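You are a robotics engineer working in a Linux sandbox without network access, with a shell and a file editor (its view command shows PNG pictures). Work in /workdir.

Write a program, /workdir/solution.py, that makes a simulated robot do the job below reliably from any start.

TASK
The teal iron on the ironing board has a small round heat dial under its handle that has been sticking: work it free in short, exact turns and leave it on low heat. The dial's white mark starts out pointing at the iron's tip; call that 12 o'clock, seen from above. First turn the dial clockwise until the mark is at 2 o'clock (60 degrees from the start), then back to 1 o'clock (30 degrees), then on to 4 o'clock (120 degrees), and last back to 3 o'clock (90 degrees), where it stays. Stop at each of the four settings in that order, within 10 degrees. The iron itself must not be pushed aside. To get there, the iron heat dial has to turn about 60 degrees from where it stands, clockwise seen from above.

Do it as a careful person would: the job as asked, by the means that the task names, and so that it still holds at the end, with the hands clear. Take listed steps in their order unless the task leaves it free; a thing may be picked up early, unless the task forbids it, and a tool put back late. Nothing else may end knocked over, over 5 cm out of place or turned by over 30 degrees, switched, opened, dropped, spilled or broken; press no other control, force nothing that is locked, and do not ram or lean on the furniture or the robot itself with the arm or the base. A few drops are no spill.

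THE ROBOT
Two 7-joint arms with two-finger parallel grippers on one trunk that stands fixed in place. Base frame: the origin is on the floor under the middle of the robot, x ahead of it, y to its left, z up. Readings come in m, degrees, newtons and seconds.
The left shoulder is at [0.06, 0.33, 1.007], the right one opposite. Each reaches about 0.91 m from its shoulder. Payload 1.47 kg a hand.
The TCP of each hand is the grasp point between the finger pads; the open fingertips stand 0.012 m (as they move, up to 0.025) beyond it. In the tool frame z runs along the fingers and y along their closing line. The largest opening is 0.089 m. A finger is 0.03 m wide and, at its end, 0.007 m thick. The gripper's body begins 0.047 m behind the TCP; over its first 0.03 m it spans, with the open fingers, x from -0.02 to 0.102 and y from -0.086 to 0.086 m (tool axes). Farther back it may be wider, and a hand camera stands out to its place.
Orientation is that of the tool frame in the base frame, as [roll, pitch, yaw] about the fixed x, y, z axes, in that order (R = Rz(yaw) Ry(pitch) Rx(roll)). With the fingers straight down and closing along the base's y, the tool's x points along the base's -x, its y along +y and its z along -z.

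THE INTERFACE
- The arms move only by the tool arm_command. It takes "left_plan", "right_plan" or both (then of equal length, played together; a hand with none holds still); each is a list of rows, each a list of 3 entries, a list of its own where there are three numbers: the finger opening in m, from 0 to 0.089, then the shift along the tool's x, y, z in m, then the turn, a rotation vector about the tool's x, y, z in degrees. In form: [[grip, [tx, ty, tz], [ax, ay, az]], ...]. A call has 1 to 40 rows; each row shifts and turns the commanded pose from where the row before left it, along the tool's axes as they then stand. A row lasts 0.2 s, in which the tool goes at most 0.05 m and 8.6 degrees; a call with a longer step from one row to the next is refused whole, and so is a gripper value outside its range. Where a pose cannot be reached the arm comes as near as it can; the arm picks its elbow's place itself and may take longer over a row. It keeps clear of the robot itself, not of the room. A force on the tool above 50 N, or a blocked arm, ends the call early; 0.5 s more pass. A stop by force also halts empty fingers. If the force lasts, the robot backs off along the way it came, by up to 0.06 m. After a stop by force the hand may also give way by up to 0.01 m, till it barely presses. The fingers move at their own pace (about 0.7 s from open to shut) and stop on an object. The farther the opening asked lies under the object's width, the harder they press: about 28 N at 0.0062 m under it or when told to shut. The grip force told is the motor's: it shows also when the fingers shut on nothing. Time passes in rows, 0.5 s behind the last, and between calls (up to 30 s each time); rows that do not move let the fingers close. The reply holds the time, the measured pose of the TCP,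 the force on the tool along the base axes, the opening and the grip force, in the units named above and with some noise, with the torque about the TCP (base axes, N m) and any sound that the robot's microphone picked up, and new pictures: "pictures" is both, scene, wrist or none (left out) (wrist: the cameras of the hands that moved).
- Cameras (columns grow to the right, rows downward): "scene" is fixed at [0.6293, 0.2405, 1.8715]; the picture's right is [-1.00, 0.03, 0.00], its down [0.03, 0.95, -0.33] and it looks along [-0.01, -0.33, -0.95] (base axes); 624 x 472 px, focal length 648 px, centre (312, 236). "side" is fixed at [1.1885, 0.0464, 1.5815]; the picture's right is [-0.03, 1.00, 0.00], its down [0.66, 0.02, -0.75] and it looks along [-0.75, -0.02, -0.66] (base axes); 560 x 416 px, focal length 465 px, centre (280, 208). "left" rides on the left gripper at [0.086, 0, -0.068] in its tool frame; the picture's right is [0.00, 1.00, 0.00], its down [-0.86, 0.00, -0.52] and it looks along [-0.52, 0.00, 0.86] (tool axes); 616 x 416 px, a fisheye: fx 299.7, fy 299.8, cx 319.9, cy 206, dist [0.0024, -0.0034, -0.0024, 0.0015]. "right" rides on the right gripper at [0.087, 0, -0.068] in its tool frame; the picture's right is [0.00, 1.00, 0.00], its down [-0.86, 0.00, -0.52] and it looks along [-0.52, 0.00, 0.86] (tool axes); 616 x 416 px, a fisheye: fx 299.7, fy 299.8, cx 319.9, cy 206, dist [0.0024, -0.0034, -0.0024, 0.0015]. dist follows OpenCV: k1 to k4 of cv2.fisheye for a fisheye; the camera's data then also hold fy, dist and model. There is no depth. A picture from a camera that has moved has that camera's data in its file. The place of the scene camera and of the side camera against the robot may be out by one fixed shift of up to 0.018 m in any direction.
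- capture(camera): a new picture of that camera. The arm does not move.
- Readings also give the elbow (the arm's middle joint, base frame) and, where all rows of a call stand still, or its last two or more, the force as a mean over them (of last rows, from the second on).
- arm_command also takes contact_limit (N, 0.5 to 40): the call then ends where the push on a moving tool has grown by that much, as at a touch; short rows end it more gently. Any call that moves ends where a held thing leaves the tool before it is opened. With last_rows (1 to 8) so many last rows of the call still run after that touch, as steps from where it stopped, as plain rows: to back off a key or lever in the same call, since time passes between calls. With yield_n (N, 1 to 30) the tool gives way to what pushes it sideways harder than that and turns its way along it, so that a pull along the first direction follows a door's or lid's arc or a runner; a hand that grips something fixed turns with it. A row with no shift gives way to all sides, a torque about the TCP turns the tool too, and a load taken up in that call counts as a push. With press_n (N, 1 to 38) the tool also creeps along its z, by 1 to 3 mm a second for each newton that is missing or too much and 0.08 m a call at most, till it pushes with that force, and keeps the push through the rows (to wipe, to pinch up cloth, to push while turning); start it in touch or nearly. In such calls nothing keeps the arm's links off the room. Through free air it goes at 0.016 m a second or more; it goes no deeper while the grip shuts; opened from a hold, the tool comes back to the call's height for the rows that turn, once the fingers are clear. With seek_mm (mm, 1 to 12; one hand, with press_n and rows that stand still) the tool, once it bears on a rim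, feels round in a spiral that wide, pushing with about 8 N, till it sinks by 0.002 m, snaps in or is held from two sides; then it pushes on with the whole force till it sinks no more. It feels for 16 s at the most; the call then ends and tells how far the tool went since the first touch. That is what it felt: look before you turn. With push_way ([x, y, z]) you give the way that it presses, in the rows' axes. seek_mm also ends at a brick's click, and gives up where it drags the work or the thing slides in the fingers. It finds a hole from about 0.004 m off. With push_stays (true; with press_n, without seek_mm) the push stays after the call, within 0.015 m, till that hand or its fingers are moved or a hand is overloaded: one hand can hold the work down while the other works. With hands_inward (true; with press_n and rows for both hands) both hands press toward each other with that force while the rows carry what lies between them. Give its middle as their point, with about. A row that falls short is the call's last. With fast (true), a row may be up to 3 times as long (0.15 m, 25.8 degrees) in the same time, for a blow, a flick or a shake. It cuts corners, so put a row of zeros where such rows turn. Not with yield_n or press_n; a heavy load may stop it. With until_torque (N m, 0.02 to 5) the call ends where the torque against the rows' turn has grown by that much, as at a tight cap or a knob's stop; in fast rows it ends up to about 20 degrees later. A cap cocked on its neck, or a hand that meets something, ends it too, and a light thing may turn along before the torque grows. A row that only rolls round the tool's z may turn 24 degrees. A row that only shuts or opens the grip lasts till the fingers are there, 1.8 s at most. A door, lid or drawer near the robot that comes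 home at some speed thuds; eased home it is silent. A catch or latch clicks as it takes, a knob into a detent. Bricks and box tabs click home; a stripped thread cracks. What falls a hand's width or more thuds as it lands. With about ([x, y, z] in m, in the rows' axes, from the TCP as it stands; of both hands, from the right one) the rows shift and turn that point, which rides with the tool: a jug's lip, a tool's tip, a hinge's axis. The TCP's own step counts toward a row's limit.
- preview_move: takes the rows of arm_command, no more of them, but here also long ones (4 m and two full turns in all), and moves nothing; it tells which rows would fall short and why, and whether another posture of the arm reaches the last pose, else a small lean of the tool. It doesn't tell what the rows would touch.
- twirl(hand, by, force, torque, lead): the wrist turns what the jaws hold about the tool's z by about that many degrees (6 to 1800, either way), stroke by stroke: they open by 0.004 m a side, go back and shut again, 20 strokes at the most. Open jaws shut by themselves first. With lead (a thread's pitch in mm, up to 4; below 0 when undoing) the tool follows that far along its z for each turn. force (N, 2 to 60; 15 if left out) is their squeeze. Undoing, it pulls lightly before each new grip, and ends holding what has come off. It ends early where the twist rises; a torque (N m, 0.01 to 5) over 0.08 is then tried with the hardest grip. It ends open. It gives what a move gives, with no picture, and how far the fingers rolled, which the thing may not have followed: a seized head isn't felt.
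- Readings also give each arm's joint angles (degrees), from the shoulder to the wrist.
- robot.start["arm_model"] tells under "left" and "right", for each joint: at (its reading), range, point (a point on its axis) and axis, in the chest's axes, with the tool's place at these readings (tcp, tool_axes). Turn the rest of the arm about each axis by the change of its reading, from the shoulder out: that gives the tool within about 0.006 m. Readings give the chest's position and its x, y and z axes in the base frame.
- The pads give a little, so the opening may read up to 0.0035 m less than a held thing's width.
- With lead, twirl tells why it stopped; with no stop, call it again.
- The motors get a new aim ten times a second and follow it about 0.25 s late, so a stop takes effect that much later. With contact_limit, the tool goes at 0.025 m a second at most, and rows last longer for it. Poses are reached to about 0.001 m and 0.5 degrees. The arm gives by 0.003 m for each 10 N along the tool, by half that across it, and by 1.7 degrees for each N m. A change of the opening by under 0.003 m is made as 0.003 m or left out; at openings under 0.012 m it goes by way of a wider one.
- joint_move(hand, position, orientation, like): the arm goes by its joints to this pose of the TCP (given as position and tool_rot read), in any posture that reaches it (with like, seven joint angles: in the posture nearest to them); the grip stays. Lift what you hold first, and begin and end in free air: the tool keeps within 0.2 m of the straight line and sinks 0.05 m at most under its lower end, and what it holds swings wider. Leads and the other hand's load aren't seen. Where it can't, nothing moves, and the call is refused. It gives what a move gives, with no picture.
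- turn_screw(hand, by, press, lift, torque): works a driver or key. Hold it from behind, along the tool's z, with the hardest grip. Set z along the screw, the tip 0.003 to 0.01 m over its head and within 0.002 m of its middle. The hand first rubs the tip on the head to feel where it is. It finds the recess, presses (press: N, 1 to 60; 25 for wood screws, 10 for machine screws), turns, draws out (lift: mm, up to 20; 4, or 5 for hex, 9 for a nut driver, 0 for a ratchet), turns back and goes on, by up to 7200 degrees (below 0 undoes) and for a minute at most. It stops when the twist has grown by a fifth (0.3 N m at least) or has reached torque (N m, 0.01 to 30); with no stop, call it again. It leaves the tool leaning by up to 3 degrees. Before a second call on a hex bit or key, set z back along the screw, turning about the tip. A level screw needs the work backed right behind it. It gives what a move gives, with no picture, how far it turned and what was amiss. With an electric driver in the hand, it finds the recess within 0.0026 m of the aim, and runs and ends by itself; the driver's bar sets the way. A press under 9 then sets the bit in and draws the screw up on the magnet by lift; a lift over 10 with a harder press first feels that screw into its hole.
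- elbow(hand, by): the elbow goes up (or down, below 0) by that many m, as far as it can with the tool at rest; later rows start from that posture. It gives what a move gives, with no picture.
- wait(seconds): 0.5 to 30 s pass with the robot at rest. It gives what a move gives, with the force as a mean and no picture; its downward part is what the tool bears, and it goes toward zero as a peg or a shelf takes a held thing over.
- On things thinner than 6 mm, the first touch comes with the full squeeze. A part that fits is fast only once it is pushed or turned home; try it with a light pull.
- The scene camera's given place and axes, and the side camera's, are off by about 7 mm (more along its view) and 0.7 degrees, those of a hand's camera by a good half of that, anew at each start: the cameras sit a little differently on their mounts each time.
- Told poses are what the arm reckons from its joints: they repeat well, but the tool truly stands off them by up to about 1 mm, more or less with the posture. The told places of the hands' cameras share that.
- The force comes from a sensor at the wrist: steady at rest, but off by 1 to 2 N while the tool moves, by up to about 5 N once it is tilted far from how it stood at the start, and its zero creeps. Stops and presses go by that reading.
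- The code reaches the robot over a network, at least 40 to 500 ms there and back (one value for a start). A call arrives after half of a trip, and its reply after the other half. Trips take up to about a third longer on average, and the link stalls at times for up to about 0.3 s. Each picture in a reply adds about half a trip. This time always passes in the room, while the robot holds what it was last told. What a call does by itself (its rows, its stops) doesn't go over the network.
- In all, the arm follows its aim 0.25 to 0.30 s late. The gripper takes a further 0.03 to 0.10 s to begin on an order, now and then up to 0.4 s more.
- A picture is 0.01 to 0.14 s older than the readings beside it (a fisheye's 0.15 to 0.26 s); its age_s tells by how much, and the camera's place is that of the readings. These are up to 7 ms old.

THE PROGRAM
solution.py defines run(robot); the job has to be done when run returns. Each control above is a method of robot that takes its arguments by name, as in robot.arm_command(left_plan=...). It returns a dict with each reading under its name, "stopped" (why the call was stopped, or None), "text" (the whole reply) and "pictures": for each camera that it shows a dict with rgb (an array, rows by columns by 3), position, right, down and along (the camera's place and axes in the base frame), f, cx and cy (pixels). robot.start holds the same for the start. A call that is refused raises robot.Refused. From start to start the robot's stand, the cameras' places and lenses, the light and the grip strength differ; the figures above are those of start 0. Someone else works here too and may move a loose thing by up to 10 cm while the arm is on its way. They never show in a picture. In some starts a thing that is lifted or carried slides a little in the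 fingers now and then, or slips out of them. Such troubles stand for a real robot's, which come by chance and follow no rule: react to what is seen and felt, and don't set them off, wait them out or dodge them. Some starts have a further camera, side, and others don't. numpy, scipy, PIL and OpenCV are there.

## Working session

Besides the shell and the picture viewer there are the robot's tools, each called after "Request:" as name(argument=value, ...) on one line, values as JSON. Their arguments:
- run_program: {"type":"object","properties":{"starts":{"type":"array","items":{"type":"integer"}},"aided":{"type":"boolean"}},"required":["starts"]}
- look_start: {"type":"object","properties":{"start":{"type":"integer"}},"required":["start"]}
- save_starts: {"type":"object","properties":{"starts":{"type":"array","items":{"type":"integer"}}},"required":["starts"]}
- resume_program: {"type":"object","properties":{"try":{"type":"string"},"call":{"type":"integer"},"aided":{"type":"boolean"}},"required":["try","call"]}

Start 0 reads:
clock: 0.0
left_position: [0.3416, 0.1921, 1.2115]
left_tool_rot: [-180.0, 0.0, -179.9]
left_ft_force: [0.0, 0.0, 0.0]
left_moment: [0.0, 0.0, 0.0]
left_finger_gap: 0.0887
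left_grip_force: 0.1
left_joint angles: [68.3, -28.9, -26.0, 99.1, -12.8, 107.0, -138.5]
left_elbow: [0.0439, 0.432, 1.2859]
right_position: [0.3569, -0.1611, 1.2613]
right_tool_rot: [179.9, 0.0, -180.0]
right_ft_force: [0.0, 0.0, 0.0]
right_moment: [0.0, 0.0, 0.0]
right_finger_gap: 0.0887
right_grip_force: 0.1
right_joint angles: [68.7, -16.7, -27.9, 81.1, -8.4, 113.5, -141.5]
right_elbow: [0.0679, -0.3761, 1.301]
chest position: [-0.0001, -0.0, 1.0072]
chest axes: [[1.0, -0.0002, 0.0], [0.0002, 1.0, 0.0], [0.0, 0.0, 1.0]]
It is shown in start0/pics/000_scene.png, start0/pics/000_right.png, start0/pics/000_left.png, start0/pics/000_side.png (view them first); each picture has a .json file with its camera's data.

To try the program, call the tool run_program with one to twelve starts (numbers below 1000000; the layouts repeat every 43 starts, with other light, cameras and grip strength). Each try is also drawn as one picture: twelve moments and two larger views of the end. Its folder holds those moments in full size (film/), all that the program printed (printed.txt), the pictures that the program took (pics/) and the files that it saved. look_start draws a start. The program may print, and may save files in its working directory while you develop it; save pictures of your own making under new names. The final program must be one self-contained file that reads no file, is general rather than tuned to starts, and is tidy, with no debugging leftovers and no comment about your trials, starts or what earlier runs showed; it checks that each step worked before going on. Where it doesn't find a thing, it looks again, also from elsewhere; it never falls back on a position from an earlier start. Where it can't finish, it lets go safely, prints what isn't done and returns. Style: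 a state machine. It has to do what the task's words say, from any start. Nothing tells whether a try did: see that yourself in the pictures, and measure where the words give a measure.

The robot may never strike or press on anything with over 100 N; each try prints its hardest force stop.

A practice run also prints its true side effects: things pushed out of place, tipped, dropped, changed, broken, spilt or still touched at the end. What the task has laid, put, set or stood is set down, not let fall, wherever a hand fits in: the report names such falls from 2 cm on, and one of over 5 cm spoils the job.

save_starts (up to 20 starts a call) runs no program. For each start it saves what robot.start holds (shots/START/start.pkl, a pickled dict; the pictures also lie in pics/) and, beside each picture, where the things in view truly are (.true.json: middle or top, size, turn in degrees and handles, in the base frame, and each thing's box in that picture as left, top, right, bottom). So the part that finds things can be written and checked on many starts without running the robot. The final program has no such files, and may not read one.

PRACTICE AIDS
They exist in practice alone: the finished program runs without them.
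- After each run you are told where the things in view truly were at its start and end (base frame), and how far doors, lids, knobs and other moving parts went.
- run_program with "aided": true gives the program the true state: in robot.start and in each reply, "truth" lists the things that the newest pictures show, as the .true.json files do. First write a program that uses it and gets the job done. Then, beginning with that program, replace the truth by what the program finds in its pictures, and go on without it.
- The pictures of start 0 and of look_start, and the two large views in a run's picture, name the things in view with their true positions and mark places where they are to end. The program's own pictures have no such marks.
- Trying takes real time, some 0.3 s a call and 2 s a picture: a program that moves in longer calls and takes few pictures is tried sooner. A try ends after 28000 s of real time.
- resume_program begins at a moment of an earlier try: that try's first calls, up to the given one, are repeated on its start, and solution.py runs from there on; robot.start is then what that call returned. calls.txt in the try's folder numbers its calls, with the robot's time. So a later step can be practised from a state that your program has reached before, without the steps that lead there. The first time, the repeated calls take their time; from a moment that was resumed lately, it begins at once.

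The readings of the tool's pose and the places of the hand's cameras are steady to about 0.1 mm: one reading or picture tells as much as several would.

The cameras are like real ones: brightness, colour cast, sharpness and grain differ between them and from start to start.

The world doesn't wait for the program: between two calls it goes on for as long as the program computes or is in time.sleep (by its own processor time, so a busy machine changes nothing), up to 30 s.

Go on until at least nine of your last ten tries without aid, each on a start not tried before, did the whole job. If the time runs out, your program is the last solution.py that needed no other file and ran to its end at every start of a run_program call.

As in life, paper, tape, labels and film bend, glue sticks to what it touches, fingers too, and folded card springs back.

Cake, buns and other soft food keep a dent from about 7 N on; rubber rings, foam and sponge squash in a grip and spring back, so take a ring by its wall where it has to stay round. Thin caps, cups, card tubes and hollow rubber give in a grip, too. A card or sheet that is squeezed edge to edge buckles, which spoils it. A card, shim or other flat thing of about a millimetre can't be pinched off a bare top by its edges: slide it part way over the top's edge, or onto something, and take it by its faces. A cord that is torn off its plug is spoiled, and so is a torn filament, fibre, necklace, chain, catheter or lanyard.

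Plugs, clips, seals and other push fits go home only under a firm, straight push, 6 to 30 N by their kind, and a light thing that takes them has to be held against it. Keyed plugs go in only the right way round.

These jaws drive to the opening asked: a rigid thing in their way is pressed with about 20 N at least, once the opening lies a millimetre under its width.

```bash
cd /workdir; ls -laR . | head -50; cat start0/pics/*.json; nproc; python3 -V
```

```text
.:
total 16
drwxr-xr-x  4 agent agent 4096 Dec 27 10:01 .
drwxr-xr-x 22 root  root  4096 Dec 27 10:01 ..
drwxr-xr-x  2 agent agent 4096 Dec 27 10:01 pics
drwxr-xr-x  3 agent agent 4096 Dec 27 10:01 start0

./pics:
total 8
drwxr-xr-x 2 agent agent 4096 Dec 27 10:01 .
drwxr-xr-x 4 agent agent 4096 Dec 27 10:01 ..

./start0:
total 12
drwxr-xr-x 3 agent agent 4096 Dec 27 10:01 .
drwxr-xr-x 4 agent agent 4096 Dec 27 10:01 ..
drwxr-xr-x 2 agent agent 4096 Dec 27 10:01 pics

./start0/pics:
total 1476
drwxr-xr-x 2 agent agent   4096 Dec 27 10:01 .
drwxr-xr-x 3 agent agent   4096 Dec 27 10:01 ..
-rw-r--r-- 1 agent agent    272 Jan  1  1970 000_left.json
-rw-r--r-- 1 agent agent 382371 Jan  1  1970 000_left.png
-rw-r--r-- 1 agent agent    271 Jan  1  1970 000_right.json
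-rw-r--r-- 1 agent agent 342744 Jan  1  1970 000_right.png
-rw-r--r-- 1 agent agent    198 Jan  1  1970 000_scene.json
-rw-r--r-- 1 agent agent 412338 Jan  1  1970 000_scene.png
-rw-r--r-- 1 agent agent    198 Jan  1  1970 000_side.json
-rw-r--r-- 1 agent agent 341585 Jan  1  1970 000_side.png
{"position": [0.2547, 0.1919, 1.2797], "right": [-0.0027, 1.0, 0.0011], "down": [0.8559, 0.0017, 0.5171], "along": [0.5171, 0.0024, -0.8559], "f": 299.7, "cx": 319.9, "cy": 206.0, "fy": 299.8, "dist": [0.0024, -0.0034, -0.0024, 0.0015], "model": "fisheye", "age_s": 0.238}{"position": [0.2703, -0.1616, 1.329], "right": [-0.0014, 1.0, 0.0026], "down": [0.8552, -0.0002, 0.5182], "along": [0.5182, 0.0029, -0.8552], "f": 299.7, "cx": 319.9, "cy": 206.0, "fy": 299.8, "dist": [0.0024, -0.0034, -0.0024, 0.0015], "model": "fisheye", "age_s": 0.2}{"position": [0.6293, 0.2405, 1.8715], "right": [-0.9995, 0.0304, 0.0], "down": [0.0287, 0.9451, -0.3255], "along": [-0.0099, -0.3253, -0.9456], "f": 648.4, "cx": 312.0, "cy": 236.0, "age_s": 0.039}{"position": [1.1885, 0.0464, 1.5815], "right": [-0.0301, 0.9995, 0.0], "down": [0.6582, 0.0198, -0.7526], "along": [-0.7522, -0.0227, -0.6585], "f": 465.1, "cx": 280.0, "cy": 208.0, "age_s": 0.043}2
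Python 3.13.15
```

View /workdir/start0/pics/000_scene.png

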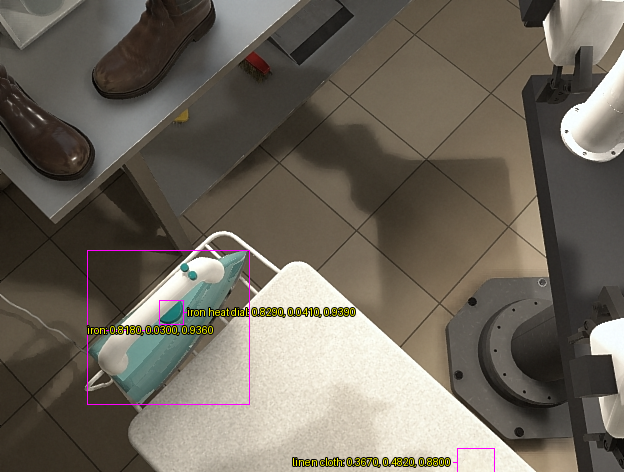

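View /workdir/start0/pics/000_right.png

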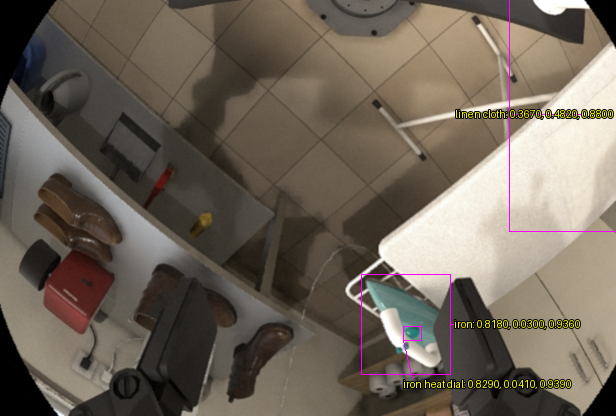

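View /workdir/start0/pics/000_left.png

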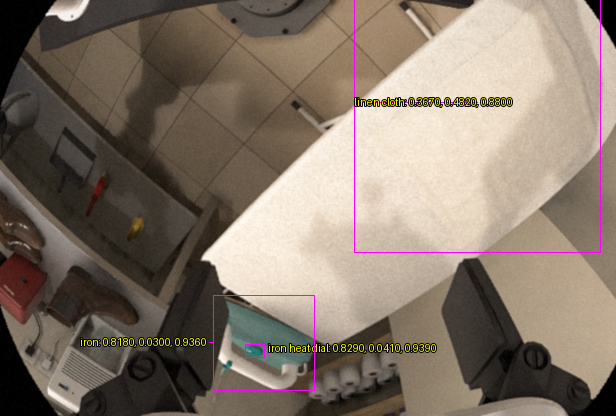

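View /workdir/start0/pics/000_side.png

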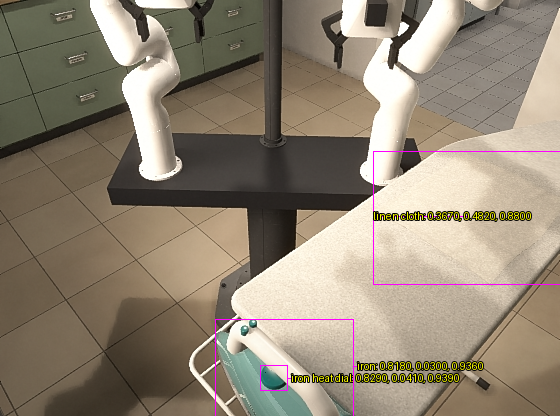

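Request:
save_starts(starts=[0,1,2,3,4,5,6,7,8,9,10,11,12,13,14,15,16,17,18,19])

```text
shots/0: start.pkl, pics/000_scene.true.json, pics/000_right.true.json, pics/000_left.true.json, pics/000_side.true.json
shots/1: start.pkl, pics/000_scene.true.json, pics/000_right.true.json, pics/000_left.true.json, pics/000_side.true.json
shots/2: start.pkl, pics/000_scene.true.json, pics/000_right.true.json, pics/000_left.true.json, pics/000_side.true.json
shots/3: start.pkl, pics/000_scene.true.json, pics/000_right.true.json, pics/000_left.true.json, pics/000_side.true.json
shots/4: start.pkl, pics/000_scene.true.json, pics/000_right.true.json, pics/000_left.true.json, pics/000_side.true.json
shots/5: start.pkl, pics/000_scene.true.json, pics/000_right.true.json, pics/000_left.true.json, pics/000_side.true.json
shots/6: start.pkl, pics/000_scene.true.json, pics/000_right.true.json, pics/000_left.true.json, pics/000_side.true.json
shots/7: start.pkl, pics/000_scene.true.json, pics/000_right.true.json, pics/000_left.true.json, pics/000_side.true.json
shots/8: start.pkl, pics/000_scene.true.json, pics/000_right.true.json, pics/000_left.true.json, pics/000_side.true.json
shots/9: start.pkl, pics/000_scene.true.json, pics/000_right.true.json, pics/000_left.true.json, pics/000_side.true.json
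shots/10: start.pkl, pics/000_scene.true.json, pics/000_right.true.json, pics/000_left.true.json, pics/000_side.true.json
shots/11: start.pkl, pics/000_scene.true.json, pics/000_right.true.json, pics/000_left.true.json, pics/000_side.true.json
shots/12: start.pkl, pics/000_scene.true.json, pics/000_right.true.json, pics/000_left.true.json, pics/000_side.true.json
shots/13: start.pkl, pics/000_scene.true.json, pics/000_right.true.json, pics/000_left.true.json, pics/000_side.true.json
shots/14: start.pkl, pics/000_scene.true.json, pics/000_right.true.json, pics/000_left.true.json, pics/000_side.true.json
shots/15: start.pkl, pics/000_scene.true.json, pics/000_right.true.json, pics/000_left.true.json, pics/000_side.true.json
shots/16: start.pkl, pics/000_scene.true.json, pics/000_right.true.json, pics/000_left.true.json, pics/000_side.true.json
shots/17: start.pkl, pics/000_scene.true.json, pics/000_right.true.json, pics/000_left.true.json, pics/000_side.true.json
shots/18: start.pkl, pics/000_scene.true.json, pics/000_right.true.json, pics/000_left.true.json, pics/000_side.true.json
shots/19: start.pkl, pics/000_scene.true.json, pics/000_right.true.json, pics/000_left.true.json, pics/000_side.true.json
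```

```bash
cd /workdir; ls -R shots/0; cat shots/0/pics/000_scene.true.json; python3 -c "
import pickle,numpy as np
np.set_printoptions(suppress=True,precision=4)
s=pickle.load(open('shots/0/start.pkl','rb'))
for k,v in s.items():
    if k=='pictures':
        for c,p in v.items(): print(c,{a:(b if a!='rgb' else b.shape) for a,b in p.items()})
    else: print(repr(k),v)
"
```

```text
shots/0:
pics
start.pkl

shots/0/pics:
000_left.json
000_left.png
000_left.true.json
000_right.json
000_right.png
000_right.true.json
000_scene.json
000_scene.png
000_scene.true.json
000_side.json
000_side.png
000_side.true.json
{"time_s": 0.0, "things": [{"name": "iron heat dial", "centre": [0.829, 0.041, 0.939], "handles": [[0.829, 0.041, 0.94]], "moves": "turns", "axis": [0.0, 0.0, -1.0], "pivot": [0.829, 0.041, 0.934], "now": 0.0, "shut_open": [0.0, 270.0], "box": [159, 300, 183, 324]}, {"name": "iron", "centre": [0.818, 0.03, 0.936], "size": [0.28, 0.115, 0.151], "yaw": 45.0, "tilt": 0, "foot_top_z": [0.86, 1.012], "handles": [[0.825, 0.037, 0.989]], "box": [87, 250, 249, 404]}, {"name": "linen cloth", "centre": [0.367, 0.482, 0.88], "corners": [[0.344, 0.707, 0.88], [0.142, 0.509, 0.88], [0.392, 0.245, 0.88], [0.594, 0.444, 0.88]], "top_z": 0.882, "own_corners": [[0.392, 0.245, 0.88], [0.594, 0.444, 0.88], [0.344, 0.707, 0.88], [0.142, 0.509, 0.88]], "lies_open": 1.0, "box": [457, 448, 494, 472]}]}'stopped' None
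'text' clock: 0.0
left_position: [0.3416, 0.1921, 1.2115]
left_tool_rot: [-180.0, 0.0, -179.9]
left_ft_force: [0.0, 0.0, 0.0]
left_moment: [0.0, 0.0, 0.0]
left_finger_gap: 0.0887
left_grip_force: 0.1
left_joint angles: [68.3, -28.9, -26.0, 99.1, -12.8, 107.0, -138.5]
left_elbow: [0.0439, 0.432, 1.2859]
right_position: [0.3569, -0.1611, 1.2613]
right_tool_rot: [179.9, 0.0, -180.0]
right_ft_force: [0.0, 0.0, 0.0]
right_moment: [0.0, 0.0, 0.0]
right_finger_gap: 0.0887
right_grip_force: 0.1
right_joint angles: [68.7, -16.7, -27.9, 81.1, -8.4, 113.5, -141.5]
right_elbow: [0.0679, -0.3761, 1.301]
chest position: [-0.0001, -0.0, 1.0072]
chest axes: [[1.0, -0.0002, 0.0], [0.0002, 1.0, 0.0], [0.0, 0.0, 1.0]]
'clock' 0.0
'left_position' [0.3416, 0.1921, 1.2115]
'left_tool_rot' [-180.0, 0.0, -179.9]
'left_ft_force' [0.0, 0.0, 0.0]
'left_moment' [0.0, 0.0, 0.0]
'left_finger_gap' 0.0887
'left_grip_force' 0.1
'left_joint angles' [68.3, -28.9, -26.0, 99.1, -12.8, 107.0, -138.5]
'left_elbow' [0.0439, 0.432, 1.2859]
'right_position' [0.3569, -0.1611, 1.2613]
'right_tool_rot' [179.9, 0.0, -180.0]
'right_ft_force' [0.0, 0.0, 0.0]
'right_moment' [0.0, 0.0, 0.0]
'right_finger_gap' 0.0887
'right_grip_force' 0.1
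'right_joint angles' [68.7, -16.7, -27.9, 81.1, -8.4, 113.5, -141.5]
'right_elbow' [0.0679, -0.3761, 1.301]
'chest position' [-0.0001, -0.0, 1.0072]
'chest axes' [[1.0, -0.0002, 0.0], [0.0002, 1.0, 0.0], [0.0, 0.0, 1.0]]
scene {'position': array([0.6293, 0.2405, 1.8715]), 'right': array([-0.9995,  0.0304,  0.    ]), 'down': array([ 0.0287,  0.9451, -0.3255]), 'along': array([-0.0099, -0.3253, -0.9456]), 'f': 648.4, 'cx': 312.0, 'cy': 236.0, 'age_s': 0.039, 'rgb': (472, 624, 3)}
right {'position': array([ 0.2703, -0.1616,  1.329 ]), 'right': array([-0.0014,  1.    ,  0.0026]), 'down': array([ 0.8552, -0.0002,  0.5182]), 'along': array([ 0.5182,  0.0029, -0.8552]), 'f': 299.7, 'cx': 319.9, 'cy': 206.0, 'fy': 299.8, 'dist': array([ 0.0024, -0.0034, -0.0024,  0.0015]), 'model': 'fisheye', 'age_s': 0.2, 'rgb': (416, 616, 3)}
left {'position': array([0.2547, 0.1919, 1.2797]), 'right': array([-0.0027,  1.    ,  0.0011]), 'down': array([0.8559, 0.0017, 0.5171]), 'along': array([ 0.5171,  0.0024, -0.8559]), 'f': 299.7, 'cx': 319.9, 'cy': 206.0, 'fy': 299.8, 'dist': array([ 0.0024, -0.0034, -0.0024,  0.0015]), 'model': 'fisheye', 'age_s': 0.238, 'rgb': (416, 616, 3)}
side {'position': array([1.1885, 0.0464, 1.5815]), 'right': array([-0.0301,  0.9995,  0.    ]), 'down': array([ 0.6582,  0.0198, -0.7526]), 'along': array([-0.7522, -0.0227, -0.6585]), 'f': 465.1, 'cx': 280.0, 'cy': 208.0, 'age_s': 0.043, 'rgb': (416, 560, 3)}
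'arm_model' {'left': {'at': [68.35, -28.95, -25.99, 99.09, -12.78, 106.96, -138.46], 'range': [[-175.0, 175.0], [-116.0, 118.0], [-175.0, 175.0], [-3.0, 181.0], [-175.0, 175.0], [-95.0, 178.0], [-175.0, 175.0]], 'point': [[0.06, 0.33, 0.0], [0.06, 0.33, 0.0], [0.0077, 0.4618, 0.2564], [0.0443, 0.4319, 0.2792], [0.2847, 0.2425, 0.4513], [0.2847, 0.2425, 0.4513], [0.3416, 0.1922, 0.3543]], 'axis': [[0.0, 0.0, -1.0], [0.9294, 0.369, 0.0], [0.1786, -0.4499, -0.8751], [0.6939, 0.6881, -0.2121], [-0.717, 0.6332, -0.2914], [0.6621, 0.7494, -0.0006], [0.0007, 0.0002, 1.0]], 'slides': [False, False, False, False, False, False, False], 'tcp': [0.3415, 0.1921, 0.2045], 'tool_axes': [[-1.0, -0.0014, 0.0007], [-0.0014, 1.0, -0.0002], [-0.0007, -0.0002, -1.0]]}, 'right': {'at': [68.74, -16.7, -27.87, 81.08, -8.4, 113.49, -141.5], 'range': [[-175.0, 175.0], [-116.0, 118.0], [-175.0, 175.0], [-3.0, 181.0], [-175.0, 175.0], [-95.0, 178.0], [-175.0, 175.0]], 'point': [[0.06, -0.33, 0.0], [0.06, -0.33, 0.0], [0.0295, -0.4085, 0.2806], [0.0685, -0.3759, 0.294], [0.2973, -0.2085, 0.5011], [0.2973, -0.2085, 0.5011], [0.3569, -0.1611, 0.4041]], 'axis': [[0.0, 0.0, 1.0], [-0.9319, 0.3626, 0.0], [-0.1042, -0.2677, 0.9578], [-0.6614, 0.7379, 0.1343], [0.7176, 0.5706, 0.3994], [-0.6225, 0.7826, 0.0003], [0.0005, 0.0009, -1.0]], 'slides': [False, False, False, False, False, False, False], 'tcp': [0.357, -0.1609, 0.2543], 'tool_axes': [[-1.0, 0.0001, -0.0005], [0.0001, 1.0, 0.0009], [0.0005, 0.0009, -1.0]]}}
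```

Request:
save_starts(starts=[20,21,22,23,24,25,26,27,28,29,30])

```text
shots/20: start.pkl, pics/000_scene.true.json, pics/000_right.true.json, pics/000_left.true.json, pics/000_side.true.json
shots/21: start.pkl, pics/000_scene.true.json, pics/000_right.true.json, pics/000_left.true.json, pics/000_side.true.json
shots/22: start.pkl, pics/000_scene.true.json, pics/000_right.true.json, pics/000_left.true.json, pics/000_side.true.json
shots/23: start.pkl, pics/000_scene.true.json, pics/000_right.true.json, pics/000_left.true.json, pics/000_side.true.json
shots/24: start.pkl, pics/000_scene.true.json, pics/000_right.true.json, pics/000_left.true.json, pics/000_side.true.json
shots/25: start.pkl, pics/000_scene.true.json, pics/000_right.true.json, pics/000_left.true.json, pics/000_side.true.json
shots/26: start.pkl, pics/000_scene.true.json, pics/000_right.true.json, pics/000_left.true.json, pics/000_side.true.json
shots/27: start.pkl, pics/000_scene.true.json, pics/000_right.true.json, pics/000_left.true.json, pics/000_side.true.json
shots/28: start.pkl, pics/000_scene.true.json, pics/000_right.true.json, pics/000_left.true.json, pics/000_side.true.json
shots/29: start.pkl, pics/000_scene.true.json, pics/000_right.true.json, pics/000_left.true.json, pics/000_side.true.json
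shots/30: start.pkl, pics/000_scene.true.json, pics/000_right.true.json, pics/000_left.true.json, pics/000_side.true.json
```

```bash
cd /workdir; cat > summ.py <<'E'
import pickle,json,glob,numpy as np,os
from PIL import Image
ids=sorted(int(x) for x in os.listdir('shots'))
for i in ids:
    s=pickle.load(open(f'shots/{i}/start.pkl','rb'))
    th={}
    seen={}
    for c in s['pictures']:
        t=json.load(open(f'shots/{i}/pics/000_{c}.true.json'))
        for x in t['things']:
            th[x['name']]=x; seen.setdefault(x['name'],[]).append(c)
    d=th.get('iron heat dial',{}); r=th.get('iron',{})
    print(i,'dial',d.get('pivot'),d.get('centre'),'iron',r.get('centre'),r.get('size'),r.get('yaw'),r.get('tilt'),r.get('foot_top_z'),r.get('handles'),seen.get('iron'),list(s['pictures']),[k for k in th if 'iron' not in k], s['chest position'])
for cam in ['scene']:
  for b in range(0,len(ids),12):
    W=Image.new('RGB',(4*468,3*354))
    for k,i in enumerate(ids[b:b+12]):
        W.paste(Image.open(f'shots/{i}/pics/000_{cam}.png').resize((468,354)),((k%4)*468,(k//4)*354))
    W.save(f'pics/m_{cam}_{b}.png')
E
python3 summ.py
```

```text
0 dial [0.829, 0.041, 0.934] [0.829, 0.041, 0.939] iron [0.818, 0.03, 0.936] [0.28, 0.115, 0.151] 45.0 0 [0.86, 1.012] [[0.825, 0.037, 0.989]] ['scene', 'right', 'left', 'side'] ['scene', 'right', 'left', 'side'] ['linen cloth'] [-0.0001, -0.0, 1.0072]
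1 dial [0.758, 0.112, 0.934] [0.758, 0.112, 0.939] iron [0.748, 0.101, 0.936] [0.28, 0.115, 0.151] 45.0 0 [0.86, 1.012] [[0.754, 0.108, 0.989]] ['scene', 'right', 'left', 'side'] ['scene', 'right', 'left', 'side'] [] [-0.0001, -0.0001, 1.0069]
2 dial [0.793, 0.076, 0.934] [0.793, 0.076, 0.939] iron [0.783, 0.066, 0.936] [0.28, 0.115, 0.151] 45.0 0 [0.86, 1.012] [[0.79, 0.073, 0.989]] ['scene', 'right', 'left', 'side'] ['scene', 'right', 'left', 'side'] [] [-0.0002, 0.0, 1.007]
3 dial [0.829, 0.041, 0.934] [0.829, 0.041, 0.939] iron [0.818, 0.03, 0.936] [0.28, 0.115, 0.151] 45.0 0 [0.86, 1.012] [[0.825, 0.037, 0.989]] ['scene', 'right', 'left', 'side'] ['scene', 'right', 'left', 'side'] [] [0.0001, -0.0, 1.0069]
4 dial [0.758, 0.112, 0.934] [0.758, 0.112, 0.939] iron [0.748, 0.101, 0.936] [0.28, 0.115, 0.151] 45.0 0 [0.86, 1.012] [[0.754, 0.108, 0.989]] ['scene', 'right', 'left', 'side'] ['scene', 'right', 'left', 'side'] [] [-0.0001, 0.0, 1.0071]
5 dial [0.793, 0.076, 0.934] [0.793, 0.076, 0.939] iron [0.783, 0.066, 0.936] [0.28, 0.115, 0.151] 45.0 0 [0.86, 1.012] [[0.79, 0.073, 0.989]] ['scene', 'right', 'left', 'side'] ['scene', 'right', 'left', 'side'] [] [-0.0, -0.0001, 1.0069]
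6 dial [0.829, 0.041, 0.934] [0.829, 0.041, 0.939] iron [0.818, 0.03, 0.936] [0.28, 0.115, 0.151] 45.0 0 [0.86, 1.012] [[0.825, 0.037, 0.989]] ['scene', 'right', 'left', 'side'] ['scene', 'right', 'left', 'side'] [] [-0.0001, 0.0001, 1.007]
7 dial [0.758, 0.112, 0.934] [0.758, 0.112, 0.939] iron [0.748, 0.101, 0.936] [0.28, 0.115, 0.151] 45.0 0 [0.86, 1.012] [[0.754, 0.108, 0.989]] ['scene', 'right', 'left', 'side'] ['scene', 'right', 'left', 'side'] [] [-0.0001, -0.0, 1.0072]
8 dial [0.793, 0.076, 0.934] [0.793, 0.076, 0.939] iron [0.783, 0.066, 0.936] [0.28, 0.115, 0.151] 45.0 0 [0.86, 1.012] [[0.79, 0.073, 0.989]] ['scene', 'right', 'left', 'side'] ['scene', 'right', 'left', 'side'] [] [0.0001, -0.0002, 1.0069]
9 dial [0.829, 0.041, 0.934] [0.829, 0.041, 0.939] iron [0.818, 0.03, 0.936] [0.28, 0.115, 0.151] 45.0 0 [0.86, 1.012] [[0.825, 0.037, 0.989]] ['scene', 'right', 'left', 'side'] ['scene', 'right', 'left', 'side'] ['linen cloth'] [-0.0002, 0.0001, 1.0071]
10 dial [0.758, 0.112, 0.934] [0.758, 0.112, 0.939] iron [0.748, 0.101, 0.936] [0.28, 0.115, 0.151] 45.0 0 [0.86, 1.012] [[0.754, 0.108, 0.989]] ['scene', 'right', 'left', 'side'] ['scene', 'right', 'left', 'side'] [] [0.0001, -0.0002, 1.0069]
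11 dial [0.793, 0.076, 0.934] [0.793, 0.076, 0.939] iron [0.783, 0.066, 0.936] [0.28, 0.115, 0.151] 45.0 0 [0.86, 1.012] [[0.79, 0.073, 0.989]] ['scene', 'right', 'left', 'side'] ['scene', 'right', 'left', 'side'] [] [-0.0001, 0.0001, 1.007]
12 dial [0.829, 0.041, 0.934] [0.829, 0.041, 0.939] iron [0.818, 0.03, 0.936] [0.28, 0.115, 0.151] 45.0 0 [0.86, 1.012] [[0.825, 0.037, 0.989]] ['scene', 'right', 'left', 'side'] ['scene', 'right', 'left', 'side'] [] [-0.0, 0.0, 1.0069]
13 dial [0.758, 0.112, 0.934] [0.758, 0.112, 0.939] iron [0.748, 0.101, 0.936] [0.28, 0.115, 0.151] 45.0 0 [0.86, 1.012] [[0.754, 0.108, 0.989]] ['scene', 'right', 'left', 'side'] ['scene', 'right', 'left', 'side'] [] [0.0, 0.0001, 1.0072]
14 dial [0.793, 0.076, 0.934] [0.793, 0.076, 0.939] iron [0.783, 0.066, 0.936] [0.28, 0.115, 0.151] 45.0 0 [0.86, 1.012] [[0.79, 0.073, 0.989]] ['scene', 'right', 'left', 'side'] ['scene', 'right', 'left', 'side'] [] [0.0001, -0.0, 1.0072]
15 dial [0.829, 0.041, 0.934] [0.829, 0.041, 0.939] iron [0.818, 0.03, 0.936] [0.28, 0.115, 0.151] 45.0 0 [0.86, 1.012] [[0.825, 0.037, 0.989]] ['scene', 'right', 'left', 'side'] ['scene', 'right', 'left', 'side'] [] [-0.0, 0.0001, 1.007]
16 dial [0.758, 0.112, 0.934] [0.758, 0.112, 0.939] iron [0.748, 0.101, 0.936] [0.28, 0.115, 0.151] 45.0 0 [0.86, 1.012] [[0.754, 0.108, 0.989]] ['scene', 'right', 'left', 'side'] ['scene', 'right', 'left', 'side'] [] [0.0002, -0.0, 1.0071]
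17 dial [0.793, 0.076, 0.934] [0.793, 0.076, 0.939] iron [0.783, 0.066, 0.936] [0.28, 0.115, 0.151] 45.0 0 [0.86, 1.012] [[0.79, 0.073, 0.989]] ['scene', 'right', 'left', 'side'] ['scene', 'right', 'left', 'side'] [] [0.0, -0.0001, 1.0069]
18 dial [0.829, 0.041, 0.934] [0.829, 0.041, 0.939] iron [0.818, 0.03, 0.936] [0.28, 0.115, 0.151] 45.0 0 [0.86, 1.012] [[0.825, 0.037, 0.989]] ['scene', 'right', 'left', 'side'] ['scene', 'right', 'left', 'side'] [] [0.0, -0.0, 1.0069]
19 dial [0.758, 0.112, 0.934] [0.758, 0.112, 0.939] iron [0.748, 0.101, 0.936] [0.28, 0.115, 0.151] 45.0 0 [0.86, 1.012] [[0.754, 0.108, 0.989]] ['scene', 'right', 'left', 'side'] ['scene', 'right', 'left', 'side'] [] [-0.0002, -0.0001, 1.0071]
20 dial [0.793, 0.076, 0.934] [0.793, 0.076, 0.939] iron [0.783, 0.066, 0.936] [0.28, 0.115, 0.151] 45.0 0 [0.86, 1.012] [[0.79, 0.073, 0.989]] ['scene', 'right', 'left', 'side'] ['scene', 'right', 'left', 'side'] [] [0.0001, -0.0001, 1.0072]
21 dial [0.829, 0.041, 0.934] [0.829, 0.041, 0.939] iron [0.818, 0.03, 0.936] [0.28, 0.115, 0.151] 45.0 0 [0.86, 1.012] [[0.825, 0.037, 0.989]] ['scene', 'right', 'left', 'side'] ['scene', 'right', 'left', 'side'] [] [0.0, -0.0, 1.0069]
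22 dial [0.758, 0.112, 0.934] [0.758, 0.112, 0.939] iron [0.748, 0.101, 0.936] [0.28, 0.115, 0.151] 45.0 0 [0.86, 1.012] [[0.754, 0.108, 0.989]] ['scene', 'right', 'left', 'side'] ['scene', 'right', 'left', 'side'] [] [0.0, 0.0, 1.0071]
23 dial [0.793, 0.076, 0.934] [0.793, 0.076, 0.939] iron [0.783, 0.066, 0.936] [0.28, 0.115, 0.151] 45.0 0 [0.86, 1.012] [[0.79, 0.073, 0.989]] ['scene', 'right', 'left', 'side'] ['scene', 'right', 'left', 'side'] [] [0.0001, 0.0001, 1.0071]
24 dial [0.829, 0.041, 0.934] [0.829, 0.041, 0.939] iron [0.818, 0.03, 0.936] [0.28, 0.115, 0.151] 45.0 0 [0.86, 1.012] [[0.825, 0.037, 0.989]] ['scene', 'right', 'left', 'side'] ['scene', 'right', 'left', 'side'] ['linen cloth'] [-0.0001, 0.0002, 1.0068]
25 dial [0.758, 0.112, 0.934] [0.758, 0.112, 0.939] iron [0.748, 0.101, 0.936] [0.28, 0.115, 0.151] 45.0 0 [0.86, 1.012] [[0.754, 0.108, 0.989]] ['scene', 'right', 'left', 'side'] ['scene', 'right', 'left', 'side'] [] [-0.0002, -0.0002, 1.0069]
26 dial [0.793, 0.076, 0.934] [0.793, 0.076, 0.939] iron [0.783, 0.066, 0.936] [0.28, 0.115, 0.151] 45.0 0 [0.86, 1.012] [[0.79, 0.073, 0.989]] ['scene', 'right', 'left', 'side'] ['scene', 'right', 'left', 'side'] [] [-0.0, 0.0001, 1.0071]
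27 dial [0.829, 0.041, 0.934] [0.829, 0.041, 0.939] iron [0.818, 0.03, 0.936] [0.28, 0.115, 0.151] 45.0 0 [0.86, 1.012] [[0.825, 0.037, 0.989]] ['scene', 'right', 'left', 'side'] ['scene', 'right', 'left', 'side'] [] [-0.0001, -0.0002, 1.0072]
28 dial [0.758, 0.112, 0.934] [0.758, 0.112, 0.939] iron [0.748, 0.101, 0.936] [0.28, 0.115, 0.151] 45.0 0 [0.86, 1.012] [[0.754, 0.108, 0.989]] ['scene', 'right', 'left', 'side'] ['scene', 'right', 'left', 'side'] [] [0.0002, -0.0, 1.0072]
29 dial [0.793, 0.076, 0.934] [0.793, 0.076, 0.939] iron [0.783, 0.066, 0.936] [0.28, 0.115, 0.151] 45.0 0 [0.86, 1.012] [[0.79, 0.073, 0.989]] ['scene', 'right', 'left', 'side'] ['scene', 'right', 'left', 'side'] [] [0.0001, -0.0001, 1.007]
30 dial [0.829, 0.041, 0.934] [0.829, 0.041, 0.939] iron [0.818, 0.03, 0.936] [0.28, 0.115, 0.151] 45.0 0 [0.86, 1.012] [[0.825, 0.037, 0.989]] ['scene', 'right', 'left', 'side'] ['scene', 'right', 'left', 'side'] [] [-0.0, 0.0, 1.0071]
```

View /workdir/pics/m_scene_0.png

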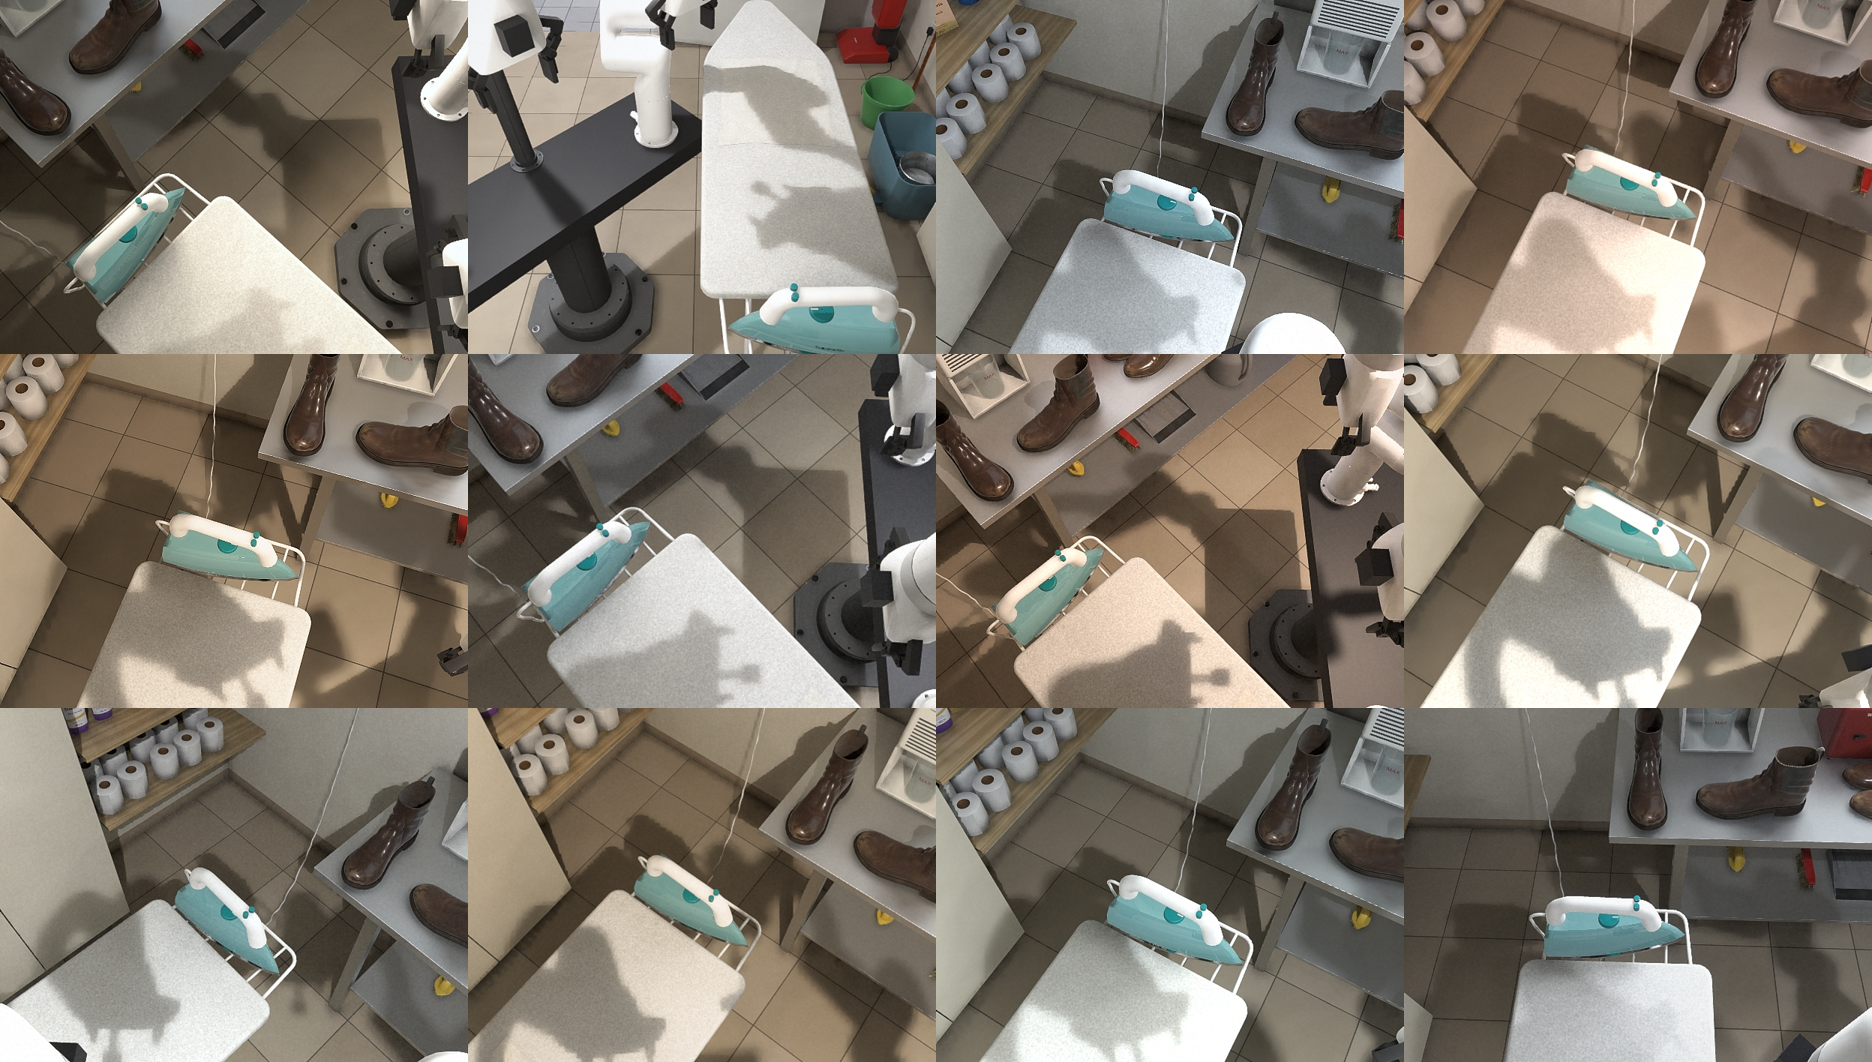

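View /workdir/pics/m_scene_12.png

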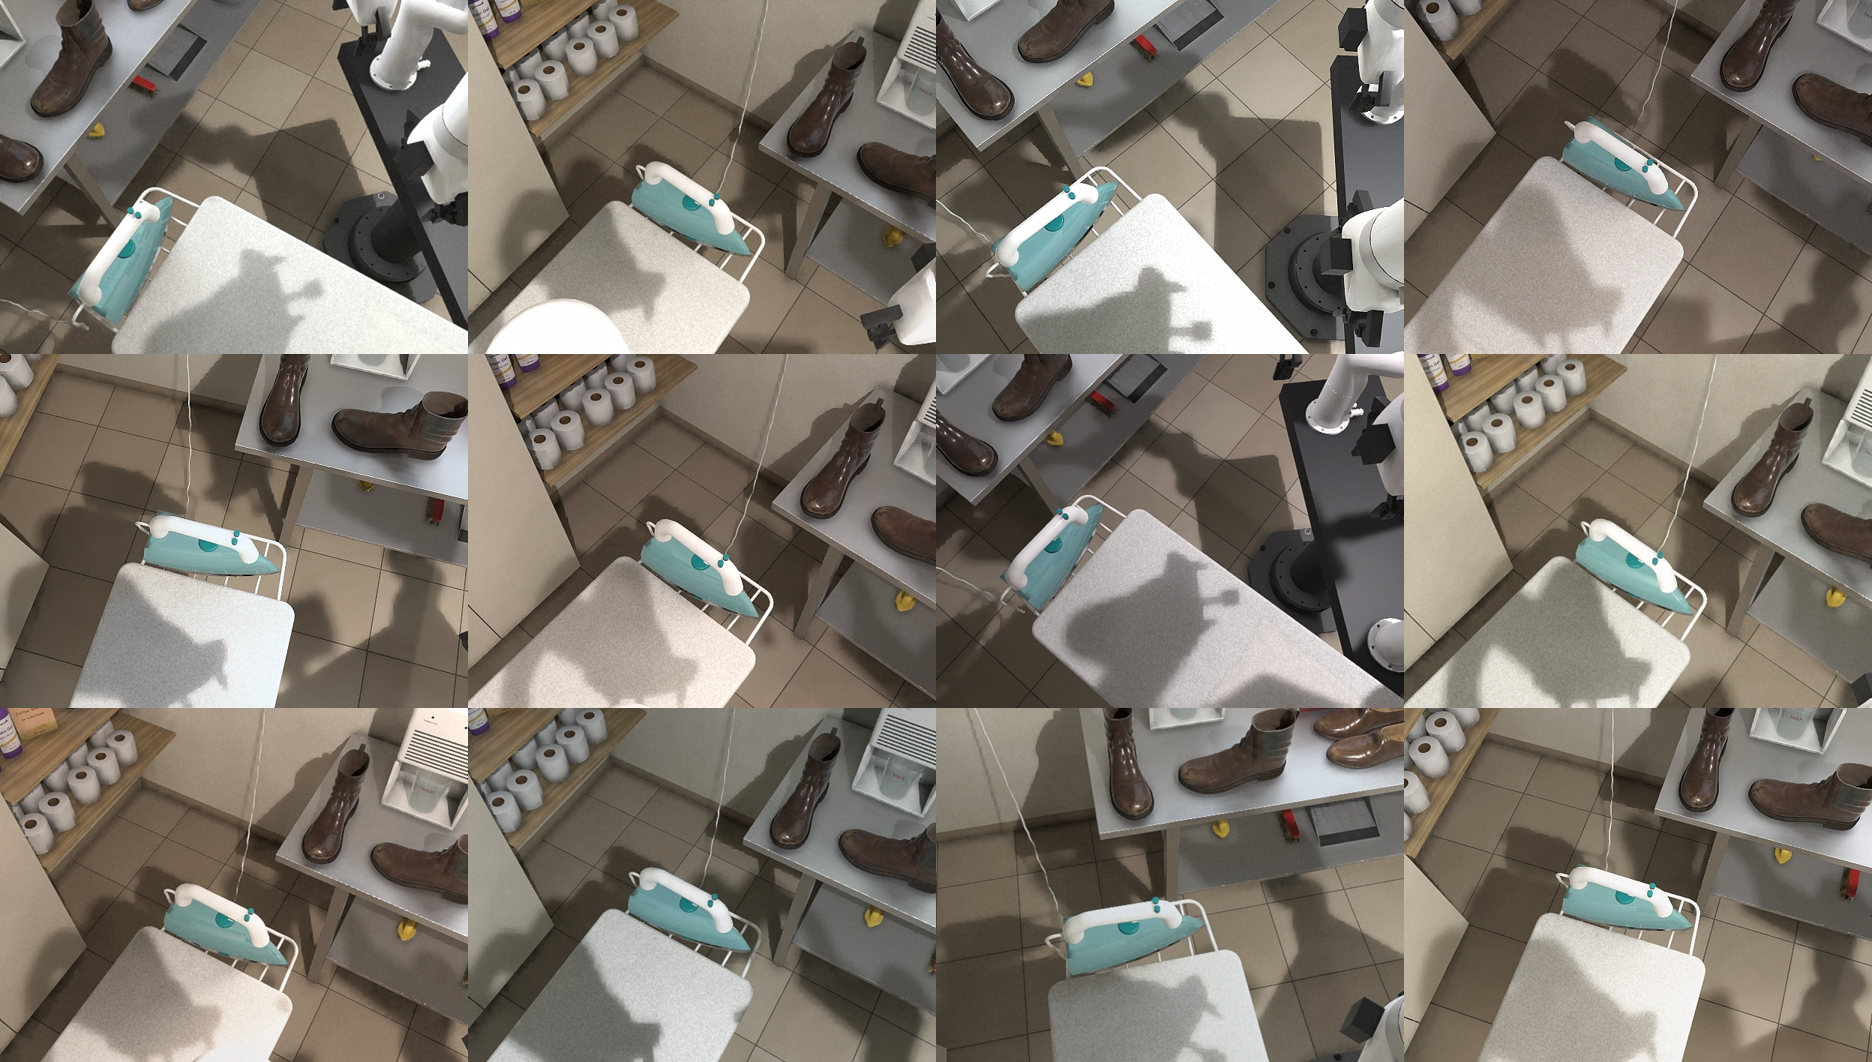

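```bash
cd /workdir; cat > lib_dev.py <<'E'
import numpy as np, pickle, json
from scipy.spatial.transform import Rotation as Rot
np.set_printoptions(suppress=True,precision=4,linewidth=160)
def tool_R(az,dip):
    a,d=np.radians([az,dip])
    z=np.array([np.cos(d)*np.cos(a),np.cos(d)*np.sin(a),-np.sin(d)])
    x=np.array([np.sin(d)*np.cos(a),np.sin(d)*np.sin(a),np.cos(d)])
    return np.column_stack([x,np.cross(z,x),z])
def rpy(R): return [float(v) for v in Rot.from_matrix(R).as_euler('xyz',degrees=True)]
def pose(r,h='left'):
    return np.array(r[h+'_position']),Rot.from_euler('xyz',r[h+'_tool_rot'],degrees=True).as_matrix()
def rows_to(p0,R0,p1,R1,grip,step=0.03,turn=6):
    rv=Rot.from_matrix(R0.T@R1).as_rotvec()
    n=max(1,int(np.ceil(max(np.linalg.norm(p1-p0)/step,np.degrees(np.linalg.norm(rv))/turn))))
    rows=[]
    for i in range(n):
        Ri=R0@Rot.from_rotvec(rv*i/n).as_matrix()
        rows.append([grip,[float(v) for v in Ri.T@(p1-p0)/n],[float(v) for v in np.degrees(rv)/n]])
    return rows
E
cat lib_dev.py > solution.py; cat >> solution.py <<'E'
def run(robot):
    s=robot.start
    T={t['name']:t for t in s['truth']} if isinstance(s['truth'],list) else s['truth']
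    print(s['truth'])
    c=np.array(T['iron heat dial']['centre'])
    pics=[]
    CAM=np.array([0.086,0,-0.068])
    R=tool_R(-45,45); p=c-0.2*R[:,2]+[0,0,0.05]
    r=robot.joint_move(hand='left',position=[float(v) for v in p],orientation=rpy(R))
    print(r['text'])
    def go(p,R,grip=0.089,pic='wrist'):
        nonlocal r
        p0,R0=pose(r)
        rows=rows_to(p0,R0,p,R,grip)+[[grip,[0,0,0],[0,0,0]]]*2
        r=robot.arm_command(left_plan=rows,pictures=pic)
        print(p,r['left_position'],r['left_joint angles'],r['stopped'])
        pics.append(r)
    for az,dip,back,up in [(-45,45,0.12,0.05),(-45,20,0.13,0.02),(-45,5,0.12,0.0),(-45,5,0.075,0.0),(-45,0,0.16,0.0),(-15,10,0.12,0.0),(10,15,0.17,0.03),(-45,15,0.15,0.02),(-70,15,0.13,0.0),(-45,20,0.15,0.03),(-45,55,0.09,0.07)]:
        R=tool_R(az,dip); go(c-back*R[:,2]+[0,0,up],R,pic='both')
    R=tool_R(-45,20)
    go(c-0.15*R[:,2]+[0,0,0.07],R,pic='both',grip=0.036)
    pickle.dump(pics,open('views.pkl','wb'))
E
```

```text
(no output)
```

Request:
run_program(starts=[1], aided=true)

```text
start 1: the program ran to its end; ended at 32 s after 13 calls; force stops 0; side effects: none; picture: runs/003_start1/film.png
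truly, at the start (base frame, m): iron heat dial middle [0.758, 0.112, 0.939], turned to 0.0 degrees (shut 0.0, open 270.0); iron middle [0.748, 0.101, 0.936], turned 45.0 degrees
truly, at the end (base frame, m): iron heat dial middle [0.758, 0.112, 0.939], turned to 0.0 degrees (shut 0.0, open 270.0); iron middle [0.748, 0.101, 0.936], turned 45.0 degrees
truly, parts that move: iron heat dial turns from 0 (shut) to 270 (open) degrees: 0 at the start, 0 to 0 on the way, 0 at the end
[{'name': 'iron heat dial', 'centre': [0.758, 0.112, 0.939], 'handles': [[0.758, 0.112, 0.94]], 'moves': 'turns', 'axis': [0.0, 0.0, -1.0], 'pivot': [0.758, 0.112, 0.934], 'now': 0.0, 'shut_open': [0.0, 270.0]}, {'name': 'iron', 'centre': [0.748, 0.101, 0.936], 'size': [0.28, 0.115, 0.151], 'yaw': 45.0, 'tilt': 0, 'foot_top_z': [0.86, 1.012], 'handles': [[0.754, 0.108, 0.989]]}]
clock: 2.5
left_position: [0.6584, 0.2125, 1.1299]
left_tool_rot: [179.7, -45.1, -44.8]
left_ft_force: [0.0, -0.1, 1.2]
left_moment: [0.09, 0.07, 0.02]
left_finger_gap: 0.0889
left_grip_force: 0.2
left_joint angles: [11.7, 1.5, -8.5, 104.2, 41.6, 45.8, -63.7]
left_elbow: [0.12, 0.3248, 1.2988]
right_position: [0.3079, -0.0888, 1.2638]
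right_tool_rot: [-180.0, 0.0, -180.0]
right_ft_force: [0.1, 0.1, 0.0]
right_moment: [-0.01, 0.0, -0.01]
right_finger_gap: 0.0889
right_grip_force: 0.0
right_joint angles: [44.7, -13.0, -0.4, 79.7, -0.1, 113.2, -135.7]
right_elbow: [0.0499, -0.34, 1.3042]
chest position: [-0.0001, -0.0001, 1.0069]
chest axes: [[1.0, 0.0, 0.0], [0.0, 1.0, 0.0], [0.0, 0.0, 1.0]]
[0.698  0.172  1.0739] [0.6977, 0.1717, 1.074] [13.7, 11.2, -5.7, 101.1, 45.4, 37.9, -65.9] None
[0.6716 0.1984 1.0035] [0.6713, 0.1985, 1.0036] [4.1, 9.8, -1.2, 119.2, 104.9, 40.7, -126.8] None
[0.6735 0.1965 0.9495] [0.6738, 0.1962, 0.9495] [0.1, 20.1, -1.5, 123.2, 125.2, 61.7, -150.2] None
[0.7052 0.1648 0.9455] [0.705, 0.1641, 0.9453] [2.8, 25.4, 0.1, 115.6, 128.1, 57.9, -150.1] None
[0.6449 0.2251 0.939 ] [0.645, 0.2264, 0.9398] [-3.9, 19.9, -3.2, 129.5, 124.2, 72.2, -154.3] None
[0.6438 0.1426 0.9598] [0.6441, 0.1426, 0.9604] [97.7, 53.0, -81.4, 129.6, 173.8, 39.5, -122.7] None
[0.5963 0.0835 1.013 ] [0.5961, 0.0834, 1.0123] [105.3, 64.3, -84.0, 106.1, 169.3, -12.8, -99.8] None
[0.6555 0.2145 0.9978] [0.6543, 0.2148, 0.998] [74.2, 49.5, -89.3, 129.2, 132.4, 85.6, -114.5] None
[0.7151 0.23   0.9726] [0.7156, 0.23, 0.9715] [36.5, 59.7, -71.6, 95.0, 124.8, 110.7, -116.6] None
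[0.6583 0.2117 1.0203] [0.6579, 0.212, 1.0206] [76.1, 50.2, -93.9, 125.7, 125.6, 83.6, -108.1] None
[0.7215 0.1485 1.0827] [0.7214, 0.1489, 1.0828] [60.3, 58.8, -96.9, 79.9, 92.4, 87.7, -66.9] None
[0.6583 0.2117 1.0603] [0.6582, 0.211, 1.0606] [78.8, 48.0, -98.6, 123.5, 121.2, 81.7, -104.3] None
```

```bash
cd /workdir; ls -R runs/003_start1 | head -100; cat runs/003_start1/calls.txt | cut -c1-200
```

```text
runs/003_start1:
calls.txt
film
film.png
pics
printed.txt
solution.py
views.pkl

runs/003_start1/film:
00_0s.png
01_4s.png
02_7s.png
03_10s.png
04_12s.png
05_16s.png
06_19s.png
07_22s.png
08_24s.png
09_29s.png
10_32s.png
11_32s.png

runs/003_start1/pics:
000_left.json
000_left.png
000_right.json
000_right.png
000_scene.json
000_scene.png
000_side.json
000_side.png
002_left.json
002_left.png
002_scene.json
002_scene.png
003_left.json
003_left.png
003_scene.json
003_scene.png
004_left.json
004_left.png
004_scene.json
004_scene.png
005_left.json
005_left.png
005_scene.json
005_scene.png
006_left.json
006_left.png
006_scene.json
006_scene.png
007_left.json
007_left.png
007_scene.json
007_scene.png
008_left.json
008_left.png
008_scene.json
008_scene.png
009_left.json
009_left.png
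009_scene.json
009_scene.png
010_left.json
010_left.png
010_scene.json
010_scene.png
011_left.json
011_left.png
011_scene.json
011_scene.png
012_left.json
012_left.png
012_scene.json
012_scene.png
013_left.json
013_left.png
013_scene.json
013_scene.png
1 2.5 s joint_move
2 4.3 s arm_command
3 6.7 s arm_command
4 8.7 s arm_command
5 10.4 s arm_command
6 12.4 s arm_command
7 16.2 s arm_command
8 18.6 s arm_command
9 22.0 s arm_command
10 24.4 s arm_command
11 26.8 s arm_command
12 29.3 s arm_command
13 31.9 s arm_command
```

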